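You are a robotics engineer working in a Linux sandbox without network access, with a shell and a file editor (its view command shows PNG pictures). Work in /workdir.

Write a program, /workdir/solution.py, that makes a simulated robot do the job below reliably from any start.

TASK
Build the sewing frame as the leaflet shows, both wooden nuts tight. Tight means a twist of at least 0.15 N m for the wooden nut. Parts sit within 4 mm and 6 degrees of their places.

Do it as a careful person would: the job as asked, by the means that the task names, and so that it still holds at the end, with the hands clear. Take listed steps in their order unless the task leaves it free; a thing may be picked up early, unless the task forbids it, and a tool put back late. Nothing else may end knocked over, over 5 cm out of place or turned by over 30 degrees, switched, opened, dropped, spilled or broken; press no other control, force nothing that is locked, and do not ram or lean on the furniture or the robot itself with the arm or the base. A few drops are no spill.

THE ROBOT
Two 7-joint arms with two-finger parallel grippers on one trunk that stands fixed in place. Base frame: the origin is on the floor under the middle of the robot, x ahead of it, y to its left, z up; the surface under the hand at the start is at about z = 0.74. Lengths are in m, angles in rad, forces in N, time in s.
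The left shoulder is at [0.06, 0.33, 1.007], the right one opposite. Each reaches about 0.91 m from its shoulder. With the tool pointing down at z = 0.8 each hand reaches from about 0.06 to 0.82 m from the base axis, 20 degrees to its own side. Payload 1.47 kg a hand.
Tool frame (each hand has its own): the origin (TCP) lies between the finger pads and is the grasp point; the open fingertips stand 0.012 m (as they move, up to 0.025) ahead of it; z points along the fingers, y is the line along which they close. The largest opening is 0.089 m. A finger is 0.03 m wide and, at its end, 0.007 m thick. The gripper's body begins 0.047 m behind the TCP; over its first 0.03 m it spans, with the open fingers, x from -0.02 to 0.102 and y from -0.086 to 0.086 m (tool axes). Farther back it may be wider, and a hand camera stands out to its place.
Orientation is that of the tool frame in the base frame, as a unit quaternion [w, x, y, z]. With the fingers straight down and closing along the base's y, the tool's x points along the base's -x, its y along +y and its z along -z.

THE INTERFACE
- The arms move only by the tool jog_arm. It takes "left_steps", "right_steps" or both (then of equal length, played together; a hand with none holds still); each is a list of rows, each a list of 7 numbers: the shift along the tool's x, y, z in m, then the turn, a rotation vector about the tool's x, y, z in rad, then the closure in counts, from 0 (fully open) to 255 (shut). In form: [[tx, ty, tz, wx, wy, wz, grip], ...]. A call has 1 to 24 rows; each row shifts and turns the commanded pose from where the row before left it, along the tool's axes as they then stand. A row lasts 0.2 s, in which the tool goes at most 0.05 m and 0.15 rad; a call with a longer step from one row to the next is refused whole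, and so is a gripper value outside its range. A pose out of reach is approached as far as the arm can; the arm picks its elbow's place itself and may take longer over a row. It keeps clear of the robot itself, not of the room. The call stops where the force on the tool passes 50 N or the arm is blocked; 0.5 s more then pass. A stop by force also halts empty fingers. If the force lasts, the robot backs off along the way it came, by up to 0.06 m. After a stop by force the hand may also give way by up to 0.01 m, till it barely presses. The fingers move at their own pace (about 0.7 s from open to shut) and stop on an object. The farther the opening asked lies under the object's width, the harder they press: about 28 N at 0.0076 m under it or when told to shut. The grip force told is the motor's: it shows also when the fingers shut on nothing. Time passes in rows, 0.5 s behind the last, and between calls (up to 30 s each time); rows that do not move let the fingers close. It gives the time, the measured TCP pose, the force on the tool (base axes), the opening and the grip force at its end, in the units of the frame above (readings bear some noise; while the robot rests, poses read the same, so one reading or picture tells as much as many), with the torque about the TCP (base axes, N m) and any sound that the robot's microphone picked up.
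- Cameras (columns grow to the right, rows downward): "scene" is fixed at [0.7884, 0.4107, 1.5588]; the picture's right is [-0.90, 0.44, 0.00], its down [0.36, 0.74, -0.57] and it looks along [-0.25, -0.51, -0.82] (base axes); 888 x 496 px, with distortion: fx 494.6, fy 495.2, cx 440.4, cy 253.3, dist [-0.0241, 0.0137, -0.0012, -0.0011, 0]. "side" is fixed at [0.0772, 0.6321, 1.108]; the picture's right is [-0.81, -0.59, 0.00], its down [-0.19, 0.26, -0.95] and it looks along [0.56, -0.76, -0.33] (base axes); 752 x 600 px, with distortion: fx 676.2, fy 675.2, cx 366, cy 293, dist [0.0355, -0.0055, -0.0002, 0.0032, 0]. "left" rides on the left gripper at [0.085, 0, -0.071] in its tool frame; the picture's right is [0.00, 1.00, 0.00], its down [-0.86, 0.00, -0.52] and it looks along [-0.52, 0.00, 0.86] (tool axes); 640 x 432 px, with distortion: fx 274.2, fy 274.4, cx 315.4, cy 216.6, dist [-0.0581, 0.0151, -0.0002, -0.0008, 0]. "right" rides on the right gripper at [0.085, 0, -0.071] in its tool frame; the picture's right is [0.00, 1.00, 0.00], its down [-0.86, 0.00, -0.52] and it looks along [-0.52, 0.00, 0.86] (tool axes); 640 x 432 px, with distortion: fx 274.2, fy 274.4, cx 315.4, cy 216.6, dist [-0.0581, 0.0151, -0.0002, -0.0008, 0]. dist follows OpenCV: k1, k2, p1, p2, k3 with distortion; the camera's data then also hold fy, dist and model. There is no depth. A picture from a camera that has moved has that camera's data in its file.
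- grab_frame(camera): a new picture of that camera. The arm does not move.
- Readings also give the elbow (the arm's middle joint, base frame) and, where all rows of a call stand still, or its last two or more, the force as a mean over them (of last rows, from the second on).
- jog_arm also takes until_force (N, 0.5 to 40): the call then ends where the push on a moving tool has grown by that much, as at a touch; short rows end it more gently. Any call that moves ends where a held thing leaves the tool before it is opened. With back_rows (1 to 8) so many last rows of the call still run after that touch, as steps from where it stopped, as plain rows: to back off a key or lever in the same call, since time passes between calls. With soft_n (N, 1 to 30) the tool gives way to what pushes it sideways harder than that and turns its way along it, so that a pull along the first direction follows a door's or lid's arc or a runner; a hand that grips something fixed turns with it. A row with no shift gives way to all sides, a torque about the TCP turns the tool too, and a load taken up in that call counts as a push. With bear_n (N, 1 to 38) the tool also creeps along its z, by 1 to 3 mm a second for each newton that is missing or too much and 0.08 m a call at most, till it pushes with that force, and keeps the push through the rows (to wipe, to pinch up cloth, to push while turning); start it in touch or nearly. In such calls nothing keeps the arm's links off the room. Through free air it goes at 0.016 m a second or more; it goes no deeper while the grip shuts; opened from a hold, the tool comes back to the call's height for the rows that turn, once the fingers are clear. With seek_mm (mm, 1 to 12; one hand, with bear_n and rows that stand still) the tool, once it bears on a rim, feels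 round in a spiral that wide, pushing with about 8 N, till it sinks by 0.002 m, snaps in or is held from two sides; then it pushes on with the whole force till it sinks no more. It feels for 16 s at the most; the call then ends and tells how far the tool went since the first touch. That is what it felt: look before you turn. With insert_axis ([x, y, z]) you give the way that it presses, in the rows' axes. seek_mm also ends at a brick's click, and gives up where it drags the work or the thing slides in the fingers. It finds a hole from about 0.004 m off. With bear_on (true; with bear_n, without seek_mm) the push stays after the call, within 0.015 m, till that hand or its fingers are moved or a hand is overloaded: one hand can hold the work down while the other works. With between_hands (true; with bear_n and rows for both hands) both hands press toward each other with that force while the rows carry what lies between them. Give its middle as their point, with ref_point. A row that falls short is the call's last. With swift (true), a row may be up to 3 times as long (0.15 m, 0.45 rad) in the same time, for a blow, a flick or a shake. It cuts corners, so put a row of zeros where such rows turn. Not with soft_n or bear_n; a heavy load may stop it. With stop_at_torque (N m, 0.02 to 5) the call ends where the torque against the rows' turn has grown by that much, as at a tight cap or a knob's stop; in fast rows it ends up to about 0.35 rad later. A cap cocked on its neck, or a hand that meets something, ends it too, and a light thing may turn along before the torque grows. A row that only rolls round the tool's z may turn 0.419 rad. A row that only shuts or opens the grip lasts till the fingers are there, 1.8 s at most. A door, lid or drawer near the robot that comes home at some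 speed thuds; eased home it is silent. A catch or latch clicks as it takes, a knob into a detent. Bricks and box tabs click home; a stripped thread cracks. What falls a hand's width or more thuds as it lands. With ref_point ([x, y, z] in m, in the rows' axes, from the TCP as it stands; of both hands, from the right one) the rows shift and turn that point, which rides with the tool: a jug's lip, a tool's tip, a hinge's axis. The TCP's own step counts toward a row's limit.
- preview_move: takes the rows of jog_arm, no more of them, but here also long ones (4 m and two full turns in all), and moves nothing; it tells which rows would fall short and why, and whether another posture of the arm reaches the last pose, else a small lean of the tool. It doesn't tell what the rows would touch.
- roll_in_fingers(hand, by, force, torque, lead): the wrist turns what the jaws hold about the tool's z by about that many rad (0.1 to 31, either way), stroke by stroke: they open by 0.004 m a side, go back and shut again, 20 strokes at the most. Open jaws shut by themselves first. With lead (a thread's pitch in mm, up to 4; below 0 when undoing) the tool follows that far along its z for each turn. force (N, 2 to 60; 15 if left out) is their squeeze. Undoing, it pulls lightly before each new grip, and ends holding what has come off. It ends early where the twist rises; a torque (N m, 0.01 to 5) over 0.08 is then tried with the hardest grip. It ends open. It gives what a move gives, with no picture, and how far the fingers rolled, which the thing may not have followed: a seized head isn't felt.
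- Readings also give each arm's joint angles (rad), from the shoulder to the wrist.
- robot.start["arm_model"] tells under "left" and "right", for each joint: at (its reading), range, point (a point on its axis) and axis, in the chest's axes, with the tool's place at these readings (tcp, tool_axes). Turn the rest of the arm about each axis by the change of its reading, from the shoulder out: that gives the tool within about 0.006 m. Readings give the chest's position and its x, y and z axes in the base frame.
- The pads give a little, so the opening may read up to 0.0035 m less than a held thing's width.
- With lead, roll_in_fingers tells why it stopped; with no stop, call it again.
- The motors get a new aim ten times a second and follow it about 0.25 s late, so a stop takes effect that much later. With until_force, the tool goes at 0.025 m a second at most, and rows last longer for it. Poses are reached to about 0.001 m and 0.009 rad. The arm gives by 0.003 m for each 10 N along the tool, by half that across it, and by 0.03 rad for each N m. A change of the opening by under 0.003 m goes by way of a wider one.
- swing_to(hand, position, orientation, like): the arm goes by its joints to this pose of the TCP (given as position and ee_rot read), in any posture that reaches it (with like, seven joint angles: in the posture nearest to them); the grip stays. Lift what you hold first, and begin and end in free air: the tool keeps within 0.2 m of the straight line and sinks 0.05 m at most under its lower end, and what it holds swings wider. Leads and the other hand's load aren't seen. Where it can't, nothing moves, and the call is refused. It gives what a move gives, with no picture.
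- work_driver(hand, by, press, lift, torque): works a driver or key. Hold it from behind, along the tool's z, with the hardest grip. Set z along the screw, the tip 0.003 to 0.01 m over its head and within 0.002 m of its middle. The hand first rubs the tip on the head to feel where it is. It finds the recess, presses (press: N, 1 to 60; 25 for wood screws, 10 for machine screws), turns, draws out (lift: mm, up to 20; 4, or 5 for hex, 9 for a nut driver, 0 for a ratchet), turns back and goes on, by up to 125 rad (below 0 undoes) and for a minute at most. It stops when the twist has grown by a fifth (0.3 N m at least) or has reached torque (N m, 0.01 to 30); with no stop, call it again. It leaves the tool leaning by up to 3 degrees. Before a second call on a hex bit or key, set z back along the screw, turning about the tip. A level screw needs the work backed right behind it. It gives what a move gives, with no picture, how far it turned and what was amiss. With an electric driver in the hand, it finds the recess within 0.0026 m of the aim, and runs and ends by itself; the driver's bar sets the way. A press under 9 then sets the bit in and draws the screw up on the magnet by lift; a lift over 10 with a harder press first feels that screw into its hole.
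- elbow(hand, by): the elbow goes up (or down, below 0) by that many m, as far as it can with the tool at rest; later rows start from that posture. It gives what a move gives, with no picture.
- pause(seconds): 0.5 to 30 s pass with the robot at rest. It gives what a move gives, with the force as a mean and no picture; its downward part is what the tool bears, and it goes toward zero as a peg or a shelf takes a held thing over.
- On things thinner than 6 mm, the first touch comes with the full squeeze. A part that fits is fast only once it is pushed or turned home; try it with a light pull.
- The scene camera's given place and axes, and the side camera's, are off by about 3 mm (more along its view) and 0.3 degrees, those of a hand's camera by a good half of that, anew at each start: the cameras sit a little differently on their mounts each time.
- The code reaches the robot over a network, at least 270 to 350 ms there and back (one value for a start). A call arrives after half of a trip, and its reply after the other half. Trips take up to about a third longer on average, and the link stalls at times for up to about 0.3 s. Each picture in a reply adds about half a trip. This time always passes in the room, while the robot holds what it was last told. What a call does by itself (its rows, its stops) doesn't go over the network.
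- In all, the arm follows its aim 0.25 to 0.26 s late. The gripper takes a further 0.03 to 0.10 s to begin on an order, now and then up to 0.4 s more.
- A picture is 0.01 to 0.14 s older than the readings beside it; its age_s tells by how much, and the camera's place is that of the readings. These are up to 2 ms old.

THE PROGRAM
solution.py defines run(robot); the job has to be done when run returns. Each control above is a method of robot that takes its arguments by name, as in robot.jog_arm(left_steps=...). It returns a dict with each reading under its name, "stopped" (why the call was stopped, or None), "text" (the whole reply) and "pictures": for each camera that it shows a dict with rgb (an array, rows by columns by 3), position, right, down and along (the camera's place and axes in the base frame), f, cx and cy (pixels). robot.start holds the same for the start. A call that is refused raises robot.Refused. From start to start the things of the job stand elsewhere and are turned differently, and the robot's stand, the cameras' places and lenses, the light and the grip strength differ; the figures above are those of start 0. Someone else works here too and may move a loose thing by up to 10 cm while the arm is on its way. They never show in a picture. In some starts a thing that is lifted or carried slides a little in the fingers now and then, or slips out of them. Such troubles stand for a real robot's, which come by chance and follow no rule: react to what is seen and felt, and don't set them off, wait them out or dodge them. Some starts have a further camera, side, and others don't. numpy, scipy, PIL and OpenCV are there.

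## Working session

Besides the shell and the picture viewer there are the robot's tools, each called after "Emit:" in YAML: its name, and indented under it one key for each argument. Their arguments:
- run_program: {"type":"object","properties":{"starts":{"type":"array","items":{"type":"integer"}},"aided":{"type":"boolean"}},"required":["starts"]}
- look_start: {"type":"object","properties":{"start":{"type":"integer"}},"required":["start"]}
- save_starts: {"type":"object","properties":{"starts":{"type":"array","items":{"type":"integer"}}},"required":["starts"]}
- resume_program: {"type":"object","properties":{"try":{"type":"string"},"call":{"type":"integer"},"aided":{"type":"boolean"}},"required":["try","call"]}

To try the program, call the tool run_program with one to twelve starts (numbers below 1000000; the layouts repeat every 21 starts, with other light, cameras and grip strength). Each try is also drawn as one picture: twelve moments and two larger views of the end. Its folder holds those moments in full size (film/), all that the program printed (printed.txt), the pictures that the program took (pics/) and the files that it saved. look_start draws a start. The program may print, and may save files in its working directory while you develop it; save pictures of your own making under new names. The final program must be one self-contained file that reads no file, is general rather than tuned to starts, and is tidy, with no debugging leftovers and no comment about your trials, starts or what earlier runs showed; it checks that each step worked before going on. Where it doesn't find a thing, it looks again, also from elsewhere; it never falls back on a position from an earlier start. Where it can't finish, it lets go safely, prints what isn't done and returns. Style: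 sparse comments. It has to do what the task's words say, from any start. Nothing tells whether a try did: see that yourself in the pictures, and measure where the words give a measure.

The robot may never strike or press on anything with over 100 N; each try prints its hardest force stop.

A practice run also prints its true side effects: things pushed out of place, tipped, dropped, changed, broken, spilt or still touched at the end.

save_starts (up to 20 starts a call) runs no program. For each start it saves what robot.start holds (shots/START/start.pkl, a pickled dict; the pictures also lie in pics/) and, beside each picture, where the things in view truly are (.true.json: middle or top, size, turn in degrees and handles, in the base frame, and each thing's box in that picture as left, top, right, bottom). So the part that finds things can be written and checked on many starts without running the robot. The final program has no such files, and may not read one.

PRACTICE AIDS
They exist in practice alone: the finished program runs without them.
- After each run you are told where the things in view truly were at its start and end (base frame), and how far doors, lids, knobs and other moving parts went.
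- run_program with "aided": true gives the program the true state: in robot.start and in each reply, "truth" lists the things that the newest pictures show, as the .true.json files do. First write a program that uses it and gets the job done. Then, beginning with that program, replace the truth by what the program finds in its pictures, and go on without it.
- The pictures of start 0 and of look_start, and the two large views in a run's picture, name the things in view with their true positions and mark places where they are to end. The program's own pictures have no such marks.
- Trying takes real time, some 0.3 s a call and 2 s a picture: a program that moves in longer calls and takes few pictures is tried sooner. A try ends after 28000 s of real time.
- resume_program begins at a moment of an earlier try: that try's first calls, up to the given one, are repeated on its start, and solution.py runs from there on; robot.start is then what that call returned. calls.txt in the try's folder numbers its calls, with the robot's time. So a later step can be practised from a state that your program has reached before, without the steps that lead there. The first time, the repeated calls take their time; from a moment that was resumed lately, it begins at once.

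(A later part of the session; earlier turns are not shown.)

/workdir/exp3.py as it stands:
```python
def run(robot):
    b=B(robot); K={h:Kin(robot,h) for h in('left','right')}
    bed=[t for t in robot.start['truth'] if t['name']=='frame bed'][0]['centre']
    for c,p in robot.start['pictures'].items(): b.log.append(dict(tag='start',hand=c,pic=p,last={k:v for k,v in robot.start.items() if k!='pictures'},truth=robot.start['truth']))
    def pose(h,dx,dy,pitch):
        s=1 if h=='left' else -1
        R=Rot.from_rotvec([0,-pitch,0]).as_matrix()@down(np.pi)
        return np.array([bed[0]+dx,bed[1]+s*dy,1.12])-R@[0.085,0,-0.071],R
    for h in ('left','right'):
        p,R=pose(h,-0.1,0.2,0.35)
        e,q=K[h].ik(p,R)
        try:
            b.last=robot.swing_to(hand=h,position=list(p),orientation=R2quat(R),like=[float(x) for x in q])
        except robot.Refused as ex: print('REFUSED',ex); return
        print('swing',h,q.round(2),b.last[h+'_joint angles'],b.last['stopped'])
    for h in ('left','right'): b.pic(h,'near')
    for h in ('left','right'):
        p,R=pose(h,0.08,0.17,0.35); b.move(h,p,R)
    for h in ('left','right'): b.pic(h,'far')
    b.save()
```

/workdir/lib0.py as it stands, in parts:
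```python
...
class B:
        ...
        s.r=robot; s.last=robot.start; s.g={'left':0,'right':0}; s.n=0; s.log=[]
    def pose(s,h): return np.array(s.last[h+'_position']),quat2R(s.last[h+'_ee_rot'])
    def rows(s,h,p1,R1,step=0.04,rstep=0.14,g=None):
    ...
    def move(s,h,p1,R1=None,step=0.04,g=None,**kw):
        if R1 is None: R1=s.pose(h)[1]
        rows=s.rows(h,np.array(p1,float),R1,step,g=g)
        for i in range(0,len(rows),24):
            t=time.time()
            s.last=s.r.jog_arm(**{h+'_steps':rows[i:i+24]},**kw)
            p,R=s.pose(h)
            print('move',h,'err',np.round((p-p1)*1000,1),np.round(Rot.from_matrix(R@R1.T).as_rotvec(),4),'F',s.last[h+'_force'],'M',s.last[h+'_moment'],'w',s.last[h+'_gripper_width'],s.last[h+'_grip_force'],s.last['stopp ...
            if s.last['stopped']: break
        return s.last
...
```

View /workdir/v/a.png

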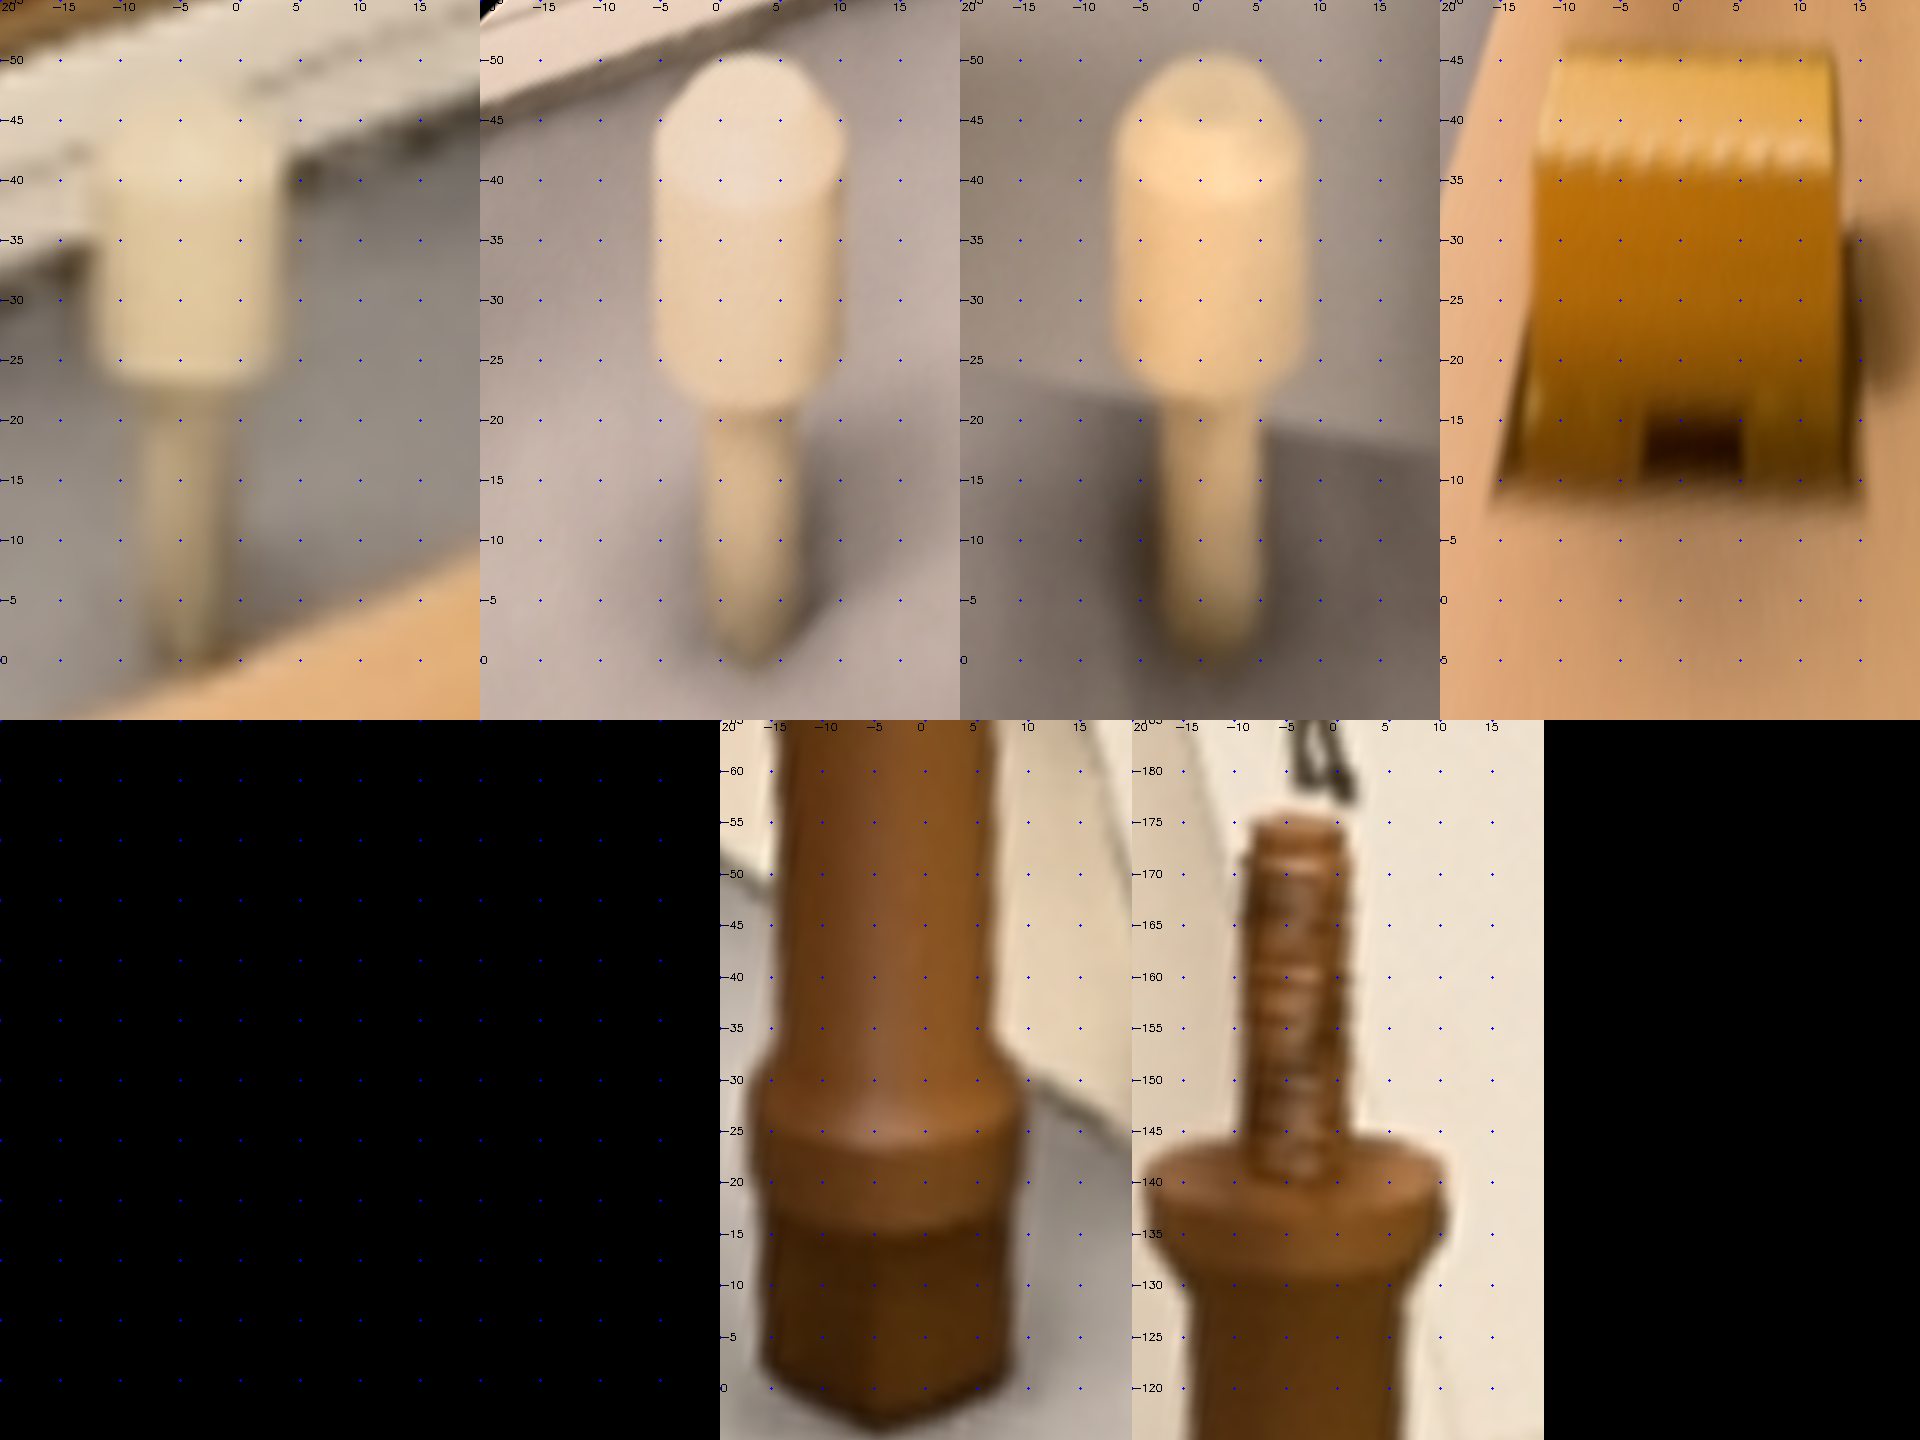

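```bash
mkdir -p /workdir/src; cd /workdir; cat > src/a_geom.py <<'E'
"""Builds the sewing frame: gate strip, keys, uprights, crossbar, nuts, cord pegs.

The parts are found with the hand cameras by fitting their models to picture edges.
Grips and paths are searched in a collision model of the arms and the table.
"""
import itertools

import cv2
import numpy as np
from scipy import ndimage
from scipy.spatial.transform import Rotation

MM = 0.001
TABLE = 0.74
HANDS = ("left", "right")
X, Y, Z = np.eye(3)


# ---------------------------------------------------------------- poses

def unit(v):
    return v / (np.linalg.norm(v, axis=-1, keepdims=True) + 1e-12)


def rotation(vector):
    return Rotation.from_rotvec(vector).as_matrix()


def rotvec(matrix):
    return Rotation.from_matrix(matrix).as_rotvec()


def pose(position=(0, 0, 0), axes=None):
    T = np.eye(4)
    T[:3, 3] = position
    if axes is not None:
        T[:3, :3] = axes
    return T


def level(x, y, z, yaw=0.0):
    return pose((x, y, z), rotation(Z * yaw))


def inverse(T):
    return pose(-T[:3, :3].T @ T[:3, 3], T[:3, :3].T)


def carry(T, points):
    return points @ T[:3, :3].T + T[:3, 3]


def shifted(T, shift):
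    return pose(T[:3, 3] + shift, T[:3, :3])


def twisted(T, twist, pivot):
    turn = rotation(twist[3:])
    return pose(pivot + turn @ (T[:3, 3] - pivot) + twist[:3], turn @ T[:3, :3])


def yaw_of(T):
    return np.arctan2(T[1, 0], T[0, 0])


def lean_of(T):
    return np.arccos(np.clip(T[2, 2], -1, 1))


def wrap(angle, period=2 * np.pi):
    return (angle + period / 2) % period - period / 2


def tool_axes(yaw, lean=0.0, roll=0.0):
    """Fingers down, the camera toward yaw; lean swings the fingertips that way."""
    return rotation(Z * yaw) @ rotation(-Y * lean) @ rotation(X * roll) @ np.diag([1.0, -1, -1])


# ---------------------------------------------------------------- part models (mm)

FACETS = 20


def ring(radius, z, x=0.0, y=0.0, sides=FACETS):
    a = 2 * np.pi * np.arange(sides) / sides
    return np.c_[x + radius * np.cos(a), y + radius * np.sin(a), np.full(sides, z)] * MM


def oblong(length, width, z, x=0.0, y=0.0):
    signs = np.array([[1, 1], [-1, 1], [-1, -1], [1, -1]]) / 2
    return np.c_[signs * [length, width] + [x, y], np.full(4, z)] * MM


def box(length, width, low, high, x=0.0, y=0.0):
    return oblong(length, width, low, x, y), oblong(length, width, high, x, y)


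def lathe(*profile):
    return [(ring(*a), ring(*b)) for a, b in zip(profile, profile[1:]) if a[1] != b[1]]


class Shape:
    """Convex solids, each between two rings of corners, and the rims of holes in the top."""

    def __init__(self, solids, holes=(), spacing=2.0):
        self.solids = solids
        self.holes = holes
        self.corners = np.vstack([np.vstack(s) for s in solids])
        self.middle = (self.corners.min(0) + self.corners.max(0)) / 2
        self.size = np.ptp(self.corners, axis=0)
        self.planes = np.zeros((len(solids), FACETS + 2, 4))
        edges = []
        for k, (low, high) in enumerate(solids):
            sides = unit(np.cross(np.roll(low, -1, 0) - low, high - low))
            normals = np.vstack([sides, -Z, Z])
            offsets = np.einsum("ij,ij->i", normals, np.vstack([low, low[0], high[0]]))
            self.planes[k] = np.resize(np.c_[normals, offsets], (FACETS + 2, 4))
            for i, side in enumerate(sides):
                edges += [(low[i - 1], low[i], sides[i - 1], -Z, 0), (high[i - 1], high[i], sides[i - 1], Z, 1),
                          (low[i], high[i], sides[i - 1], side, int(len(low) < FACETS))]
        edges += [(rim[i - 1], rim[i], Z, Z, 2) for rim in holes for i in range(len(rim))]
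        rows = []
        for a, b, one, other, crease in edges:
            n = max(1, round(np.linalg.norm(b - a) / (spacing * MM)))
            rows += [np.r_[a + (b - a) * (i + 0.5) / n, unit(b - a), one, other, crease] for i in range(n)]
        self.edges = np.array(rows)


SOCKETS = [(-115, -22), (115, -22)]
KEY_SLOTS = [(-55, -10), (0, -10), (55, -10)]
GATE_SLOT = (0, -45)
PEG_HOLES = [(-55, 0), (0, 0), (55, 0)]
STUD_HOLES = [(-115, 0), (115, 0)]
KEY_STORE = [(0, -110), (0, -66), (0, -22)]

SHAPES = {
    "bed": Shape([box(280, 130, 0, 30)],
                 [oblong(161.5, 15.5, 30, *GATE_SLOT)] + [oblong(19.5, 19.5, 30, *p) for p in SOCKETS]
                 + [oblong(27.5, 6.5, 30, *p) for p in KEY_SLOTS], 5),
    "crossbar": Shape([box(274, 30, 0, 16)],
                      [ring(6.7, 16, *p, 12) for p in STUD_HOLES] + [ring(4.5, 16, *p, 12) for p in PEG_HOLES], 4),
    "peg block": Shape([box(52, 270, 0, 34)], [ring(4.6, 34, 0, y, 10) for y in (22, 66, 110)], 5),
    "upright block": Shape([box(60, 140, 0, 30)], [oblong(20, 20, 30, 0, y) for y in (-40, 40)], 5),
    "book": Shape([box(52, 74, 0, 18)], spacing=4),
    "leaflet": Shape([(oblong(420, 193, 0), oblong(420, 4, 265, 0, 94.5))], spacing=8),
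    "strip": Shape([box(160, 14, 0, 22)], spacing=3),
    "key": Shape([box(26, 5, 0, 38)], spacing=1),
    "nut": Shape([(ring(20, 0, sides=8), ring(20, 14, sides=8))], [ring(5.7, 14)], 1.5),
    "peg": Shape(lathe((2.6, 0), (4, 3), (4, 26), (8, 26), (8, 42), (5, 46)), spacing=1.5),
    "upright": Shape([box(18, 18, 0, 20)] + lathe((14, 20), (14, 28), (11, 33), (11, 128), (15, 134), (15, 140),
                                                  (5.4, 140), (5.4, 172), (4.6, 176))),
}


class Part:
    def __init__(self, kind, T, shape=None):
        self.kind = kind
        self.T = T
        self.shape = shape or SHAPES[kind]
        self.done = False

    @property
    def middle(self):
        return carry(self.T, self.shape.middle)

    def planes(self):
        normals = self.shape.planes[..., :3] @ self.T[:3, :3].T
        return normals, self.shape.planes[..., 3] + normals @ self.T[:3, 3]

    def distance(self, points):
        """Distance of points from the surface (a lower bound near corners), below 0 inside."""
        normals, offsets = self.planes()
        return (points @ normals.reshape(-1, 3).T - offsets.ravel()).reshape(
            *points.shape[:-1], *offsets.shape).max(-1).min(-1)

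    def hides(self, eye, points, grow):
        normals, offsets = self.planes()
        room = offsets + grow - normals @ eye
        pace = ((points - eye) @ normals.reshape(-1, 3).T).reshape(-1, *offsets.shape)
        t = room / np.where(np.abs(pace) < 1e-12, 1e-12, pace)
        enter = np.where(pace < 0, t, 0).max(-1)
        leave = np.where(pace >= 0, t, 1).min(-1)
        return (enter < np.minimum(leave, 1)).any(-1)


def fingertip(gap):
    """How far the fingertips stand ahead of the TCP."""
    return np.sqrt(0.055 ** 2 - (gap / 2 - 0.009) ** 2) - 0.030


def finger_shape(gap):
    tip, half = fingertip(gap) / MM, gap / 2 / MM
    solids = [box(50, 110, -100, -44)]
    for s in (-1, 1):
        solids += [box(31, 4, tip - 38, tip, 0, s * (half + 2)),
                   (oblong(20, 12, tip - 38, 0, s * (half + 6)), oblong(18, 7, tip - 4, 0, s * (half + 3.5))),
                   (oblong(30, 40 + half / 2, tip - 72, 0, s * (20 + half * 0.75)),
                    oblong(30, 20, tip - 38, 0, s * (half + 11)))]
    return Shape(solids, spacing=100)
E
cat > src/b_fit.py <<'E'


# ---------------------------------------------------------------- pictures and edge fitting

class View:
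    """A picture with its camera. Hand cameras share a mount correction that calibrate() learns."""

    def __init__(self, picture, mount, fingers=None):
        self.rgb = picture["rgb"].astype(np.float32)
        axes = Rotation.from_matrix(np.c_[picture["right"], picture["down"], picture["along"]]).as_matrix()
        self.given = pose(picture["position"], axes)
        self.focal = np.array([picture["f"], picture.get("fy", picture["f"])])
        self.centre = np.array([picture["cx"], picture["cy"]])
        self.lens = np.asarray(picture.get("dist", np.zeros(5)), float)
        self.mount = mount
        self.fingers = fingers
        r, g, b = cv2.split(cv2.GaussianBlur(self.rgb, (0, 0), 0.7))
        self.features = cv2.merge([0.3 * r + 0.5 * g + 0.2 * b, 1.3 * (r - b), 1.3 * (r - 2 * g + b)])

    @property
    def T(self):
        return self.given @ self.mount

    @property
    def eye(self):
        return self.T[:3, 3]

    def project(self, points):
        T = self.T
        local = (points - T[:3, 3]) @ T[:3, :3]
        flat = np.clip(local[..., :2] / np.maximum(local[..., 2:], 1e-3), -2.5, 2.5)
        x, y = flat[..., 0], flat[..., 1]
        k1, k2, p1, p2, k3 = self.lens
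        rr = x * x + y * y
        gain = 1 + rr * (k1 + rr * (k2 + rr * k3))
        bent = np.stack([x * gain + 2 * p1 * x * y + p2 * (rr + 2 * x * x),
                         y * gain + p1 * (rr + 2 * y * y) + 2 * p2 * x * y], -1)
        return np.where(local[..., 2:] > 0.01, bent * self.focal + self.centre, -1e3)

    def inside(self, pixels, border=3):
        size = np.array(self.rgb.shape[1::-1])
        return ((pixels > border) & (pixels < size - 1 - border)).all(-1)

    def sample(self, image, pixels):
        flat = pixels.reshape(-1, pixels.shape[-2], 2).astype(np.float32)
        values = cv2.remap(image, flat, None, cv2.INTER_LINEAR, borderMode=cv2.BORDER_REPLICATE)
        return values.reshape(pixels.shape[:-1] + image.shape[2:])

    def sees(self, points, covers, grow=1.5 * MM):
        seen = self.inside(self.project(points))
        for cover in [*covers, *([self.fingers] if self.fingers else [])]:
            if seen.any() and self.near_rays(cover, points[seen]):
                seen[seen] = ~cover.hides(self.eye, points[seen], grow)
        return seen

    def near_rays(self, part, points):
        rays, to = points - self.eye, part.middle - self.eye
        t = np.clip(rays @ to / (rays * rays).sum(1), 0, 1)
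        return np.linalg.norm(rays * t[:, None] - to, axis=1).min() < np.linalg.norm(part.shape.size) / 2 + 3 * MM


class Edges:
    """The edges of a part that a view should show, and the picture's contrast across them."""
    STEP = 0.5

    def __init__(self, view, part, covers, reach):
        self.view, self.part = view, part
        table, R = part.shape.edges, part.T[:3, :3]
        points = carry(part.T, table[:, :3])
        sight = unit(view.eye - points)
        one, other = (((table[:, k:k + 3] @ R.T) * sight).sum(1) for k in (6, 9))
        outline = (one > 0) != (other > 0)
        keep = outline | ((table[:, 12] > 0) & (one > 0.1) & (other > 0.1))
        keep[keep] = ~part.hides(view.eye, points[keep], -0.15 * MM)
        keep[keep] = view.sees(points[keep], [c for c in covers if c is not part])
        self.local, self.outline = table[keep, :3], outline[keep]
        points, along = points[keep], table[keep, 3:6] @ R.T
        self.pixels = view.project(points)
        tangent = view.project(points + along * MM) - self.pixels
        spacing = np.linalg.norm(tangent, axis=1)
        tangent = unit(tangent)
        self.normal = tangent[:, ::-1] * [1, -1]
        self.weight = np.where(self.outline, 1.0, np.where(table[keep, 12] == 2, 0.7, 0.4)) * np.minimum(spacing, 1)
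        self.offsets = np.arange(-reach, reach + 0.1, self.STEP)
        self.points = points
        if not len(points):
            self.contrast = np.zeros((0, len(self.offsets)))
            return
        line = np.arange(-reach - 1, reach + 1.1, self.STEP)
        grid = self.pixels[:, None] + line[:, None] * self.normal[:, None]
        left, centre, right = (view.sample(view.features, grid + k * tangent[:, None]) for k in (-1.2, 0, 1.2))
        profile = (left + centre + right) / 3
        across = np.linalg.norm(profile[:, 4:] - profile[:, :-4], axis=-1)
        astray = np.linalg.norm(left - right, axis=-1)[:, 2:-2] / 1.2
        scale = np.maximum(profile[..., 0].max(1, keepdims=True), 60)
        self.contrast = np.maximum(across - 0.5 * astray, 0) / scale

    def slopes(self, moves, pivot):
        """Pixels across each edge for a unit of each twist."""
        flows = moves[:, None, :3] + np.cross(moves[:, None, 3:], self.points - pivot)
        return (((self.view.project(self.points + 1e-4 * flows) - self.pixels) * self.normal).sum(-1) / 1e-4).T

    def nearest(self, sigma):
        """Offset to the likeliest picture edge, and how much it is worth."""
        c = self.contrast
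        peak = np.zeros_like(c, bool)
        peak[:, 1:-1] = (c[:, 1:-1] >= c[:, :-2]) & (c[:, 1:-1] > c[:, 2:])
        merit = peak * c * np.exp(-0.5 * (self.offsets / sigma) ** 2)
        rows, best = np.arange(len(c)), np.clip(merit.argmax(1), 1, len(self.offsets) - 2)
        a, b, d = (c[rows, best + k] for k in (-1, 0, 1))
        offset = self.offsets[best] + self.STEP * np.clip(0.5 * (a - d) / (a - 2 * b + d - 1e-9), -1, 1)
        return offset, peak[rows, best] * b * b / (b * b + 0.04 ** 2)


def moves(shifts=(), turns=()):
    """Twists that a fit may use: (direction, likely error) pairs of shifts and of turns."""
    return np.array([np.r_[d * s, 0, 0, 0] for d, s in shifts] + [np.r_[0, 0, 0, d * s] for d, s in turns])


def on_table(shift, turn=0.0):
    return moves([(X, shift), (Y, shift)], [(Z, turn)] if turn else [])


def snap(part, views, covers, freedom, pivot):
    """Tries all poses within the first three twists and takes the one with most edge contrast."""
    freedom = freedom[:3]
    probes = [Edges(v, part, covers, 1) for v in views]
    reaches = [np.abs(e.slopes(freedom, pivot)).max(0, initial=0) for e in probes]
    steps = np.clip(np.ceil(np.max(reaches, 0) / 1.2), 1, 14 if len(freedom) > 2 else 40).astype(int)
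    grid = np.array(list(itertools.product(*[np.linspace(-1, 1, 2 * n + 1) for n in steps])), np.float32)
    score = np.zeros(len(grid))
    for view, reach in zip(views, reaches):
        e = Edges(view, part, covers, int(min(reach.sum() + 2, 70)))
        pick = slice(None, None, 1 + len(e.points) // 250)
        if len(e.points):
            merit = ndimage.maximum_filter1d(e.contrast[pick] / (e.contrast[pick] + 0.1), 3)
            merit = (merit - merit.mean(1, keepdims=True)) * e.weight[pick, None] * pick.step
            at = (e.slopes(freedom, pivot)[pick].astype(np.float32) @ grid.T - e.offsets[0]) / e.STEP
            at = np.clip(np.rint(at).astype(np.int32), 0, merit.shape[1] - 1)
            score += np.take_along_axis(merit, at, 1).sum(0)
    score -= 0.04 * score.max() * (grid ** 2).sum(1)
    part.T = twisted(part.T, grid[score.argmax()] @ freedom, pivot)


def fit(part, views, covers, freedom, pivot=None, search=True):
    """Moves a part onto its picture edges. Returns the share of its outline that was found."""
    pivot = part.middle if pivot is None else pivot
    if search:
        snap(part, views, covers, freedom, pivot)
    total, found = np.zeros(len(freedom)), 0.0
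    for sigma in (2.5, 1.8, 1.3, 1.0, 1.0):
        A, b, hits, count = np.eye(len(freedom)) * 4, -4 * total, 0.0, 0.0
        for view in views:
            e = Edges(view, part, covers, 5)
            offset, worth = e.nearest(1.5 * sigma)
            weight = e.weight * worth / (1 + (offset / (0.7 * sigma)) ** 2) ** 2
            J = e.slopes(freedom, pivot)
            A, b = A + J.T @ (J * weight[:, None]), b + J.T @ (weight * offset)
            hits += (e.weight * worth * (np.abs(offset) < 1.3))[e.outline].sum()
            count += e.weight[e.outline].sum()
        step = np.linalg.solve(A, b)
        total += step
        part.T = twisted(part.T, step @ freedom, pivot)
        found = hits / max(count, 15)
    return found


def calibrate(parts, views, covers):
    """Fits level parts and the mounts of the cameras that saw them, all at once."""
    mounts = list({id(v.mount): v.mount for v in views}.values())
    errors = np.array([2 * MM] * 3 + [0.004] * 3)
    freedom = on_table(0.02, 0.1)
    size = 6 * len(mounts) + 3 * len(parts)
    for sigma in (3.0, 2.5, 2.0, 1.5, 1.2, 1.0, 1.0):
        A, b = np.eye(size) * 4, np.zeros(size)
        for m, mount in enumerate(mounts):
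            b[6 * m:6 * m + 6] = -4 * np.r_[mount[:3, 3], rotvec(mount[:3, :3])] / errors
        for view, (k, part) in itertools.product(views, enumerate(parts)):
            e = Edges(view, part, covers, 7)
            offset, worth = e.nearest(1.5 * sigma)
            weight = e.weight * worth / (1 + (offset / (0.7 * sigma)) ** 2) ** 2
            axes = view.T[:3, :3].T
            m = next(i for i, mount in enumerate(mounts) if mount is view.mount)
            J = np.zeros((len(offset), size))
            J[:, 6 * m:6 * m + 6] = -e.slopes(moves(zip(axes, errors[:3]), zip(axes, errors[3:])), view.eye)
            J[:, 6 * len(mounts) + 3 * k:][:, :3] = e.slopes(freedom, part.middle)
            A, b = A + J.T @ (J * weight[:, None]), b + J.T @ (weight * offset)
        step = np.linalg.solve(A, b)
        for m, mount in enumerate(mounts):
            change = step[6 * m:6 * m + 6] * errors
            mount[:] = mount @ pose(change[:3], rotation(change[3:]))
        for k, part in enumerate(parts):
            part.T = twisted(part.T, step[6 * len(mounts) + 3 * k:][:3] @ freedom, part.middle)
E
cat > dev.py <<'E'
import glob, pickle, os, json
for f in sorted(glob.glob('/workdir/src/[a-y]_*.py')): exec(compile(open(f).read(), f, 'exec'))
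NAMES={'frame bed':'bed','gate strip':'strip','sewing key':'key','cord peg':'peg','wooden nut':'nut','miniature book':'book','frame leaflet':'leaflet'}
def true_parts(truth):
    out=[]
    for t in truth:
        k=NAMES.get(t['name'],t['name'])
        if k not in SHAPES: continue
        R=rotation(Z*np.radians(t['yaw']))
        p=Part(k,pose(np.array(t['centre'])-R@SHAPES[k].middle,R)); p.tilt=t['tilt']; out.append(p)
    return out
def merge_truth(log):
    out=[]
    for e in log:
        for t in e['truth'] or []:
            if 'size' in t and not any(o['name']==t['name'] and np.linalg.norm(np.subtract(o['centre'],t['centre']))<0.005 for o in out): out.append(t)
    return out
def q2R(q): return Rotation.from_quat([q[1],q[2],q[3],q[0]]).as_matrix()
def log_views(log,mounts=None):
    mounts=mounts or {h:np.eye(4) for h in('left','right','scene','side')}
    V=[]
    for e in log:
        h=e['hand']; f=None
        if h in HANDS: f=Part('fingers',pose(e['last'][h+'_position'],q2R(e['last'][h+'_ee_rot'])),finger_shape(e['last'][h+'_gripper_width']))
        v=View(e['pic'],mounts[h],f); v.tag=e['tag']; v.hand=h; V.append(v)
    return V,mounts
def draw(view,parts,covers=None,s=2,crop=None):
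    im=cv2.resize(view.rgb[:,:,::-1].astype(np.uint8),None,fx=s,fy=s,interpolation=cv2.INTER_CUBIC)
    for p in parts:
        e=Edges(view,p,covers if covers is not None else parts,1)
        for u,o in zip(e.pixels,e.outline):
            cv2.circle(im,tuple(np.rint((u+0.5)*s-0.5).astype(int)),1,(255,0,0) if o else (0,200,0),-1)
    if crop is not None:
        c=np.rint(view.project(crop[0])*s).astype(int); r=crop[1]
        im=cv2.copyMakeBorder(im,r,r,r,r,0); c=np.clip(c,0,[im.shape[1]-2*r,im.shape[0]-2*r]); im=im[c[1]:c[1]+2*r,c[0]:c[0]+2*r]
    return im
def tile(L,n):
    L=list(L)
    while len(L)%n: L.append(np.zeros_like(L[0]))
    return np.vstack([np.hstack(L[i:i+n]) for i in range(0,len(L),n)])
SURVEYS=sorted(glob.glob('/workdir/runs/00[67]_*/log.pkl'))
np.set_printoptions(suppress=True,linewidth=160)
E
cat > t1.py <<'E'
from dev import *
import time
l4=pickle.load(open('runs/004_start0/log.pkl','rb'));l5=pickle.load(open('runs/005_start0/log.pkl','rb'))
V,M=log_views(l4+l5)
for v in V[::3]:
    c=inverse(v.fingers.T)@v.given; print(v.hand,(c[:3,3]*1000).round(2),rotvec(c[:3,:3]).round(4))
P=true_parts(merge_truth(l4))
big=[p for p in P if p.kind in('bed','crossbar','peg block','upright block')]
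t=time.time()
calibrate(big,V,P); calibrate(big,V,P); print(time.time()-t)
for h in HANDS: print(h,(M[h][:3,3]*1000).round(2),rotvec(M[h][:3,:3]).round(4))
for p in big: print(p.kind,(p.middle*1000).round(2),np.degrees(yaw_of(p.T)).round(2))
bed=big[0];T0=bed.T.copy()
for i,v in enumerate(V):
    if len(Edges(v,bed,P,1).points)<100: continue
    bed.T=T0.copy(); q=fit(bed,[v],P,on_table(.005,.03))
    print(i,v.hand,v.tag,round(q,2),((bed.T-T0)[:2,3]*1000).round(2),np.degrees(yaw_of(bed.T)-yaw_of(T0)).round(2))
bed.T=T0
for p in P:
    if p not in big:
        t=time.time();T0=p.T.copy(); q=fit(p,V,P,on_table(.004,0 if p.kind=='peg' else .1)); print(p.kind,round(q,2),((p.T-T0)[:2,3]*1000).round(2),np.degrees(yaw_of(p.T)-yaw_of(T0)).round(2),round(time.time()-t,2))
cv2.imwrite('v/a.png',tile([draw(V[i],P,s=1.5) for i in (2,7,9,17,18,21)],2))
E
python3 t1.py
```

```text
right [ 84.94  -0.67 -70.83] [-0.4277 -0.4274  1.5273]
right [ 84.63  -1.03 -70.49] [-0.4275 -0.4275  1.5306]
right [ 84.66  -0.58 -70.81] [-0.425  -0.4254  1.5284]
left [ 84.54   0.42 -72.19] [-0.4249 -0.426   1.5289]
right [ 85.1    0.59 -69.9 ] [-0.4273 -0.4264  1.5281]
right [ 84.4    0.52 -71.46] [-0.4249 -0.4248  1.5293]
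right [ 84.7    0.12 -71.16] [-0.4261 -0.4255  1.5296]
right [ 85.7   -0.33 -71.  ] [-0.4254 -0.4243  1.5258]
right [ 85.2    0.35 -70.8 ] [-0.4249 -0.4262  1.5278]
10.053637027740479
left [ 1.26  1.19 -0.68] [-0.0024 -0.     -0.0013]
right [ 0.65 -0.56 -1.44] [ 0.0034 -0.0015 -0.0013]
bed [610.73 -19.91 755.  ] -89.05
crossbar [493.56 -23.66 748.  ] -88.25
peg block [ 552.64 -238.66  757.  ] -83.74
upright block [645.49 184.97 755.  ] -89.94
0 right a 0.86 [0.1  0.25] -0.05
2 right bed 0.74 [-0.15  0.12] 0.03
3 right bed2 0.61 [ 0.37 -0.03] -0.05
4 right key 0.65 [-0.22  0.02] -0.05
5 right peg 0.64 [-0.17 -0.14] 0.01
6 right peg2 0.62 [-0.2   0.07] 0.0
10 right sv 0.93 [ 0.15 -0.11] 0.06
11 right sv 0.97 [0.02 0.28] 0.03
12 right bed 0.98 [0.2  0.03] 0.01
13 right bed 0.98 [-0.06  0.07] -0.02
14 right bed 0.9 [-0.16  0.3 ] -0.03
15 right bed 0.98 [-0.02 -0.29] -0.05
16 right bed 0.98 [-0.03 -0.26] -0.02
21 right peg2 0.98 [-0.    0.49] 0.06
upright 0.66 [ 0.68 -0.21] -1.13 1.22
upright 0.71 [1.3  0.41] -0.29 1.08
strip 0.77 [0.38 0.11] -0.46 1.07
key 0.78 [ 0.17 -0.55] -1.54 0.73
peg 0.79 [ 0.56 -0.87] 0.0 0.78
key 0.81 [-0.01 -0.93] 1.54 0.87
peg 0.86 [ 0.09 -0.58] 0.0 0.76
key 0.85 [ 0.63 -0.15] 0.63 0.8
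peg 0.61 [-0.12  1.  ] 0.0 0.94
nut 0.98 [0.48 0.2 ] -0.47 0.66
nut 0.98 [ 0.36 -0.42] -0.04 0.36
book 0.81 [-0.62 -0.66] 0.35 0.36
leaflet 0.59 [ 5.13 -0.78] 0.81 0.63
```

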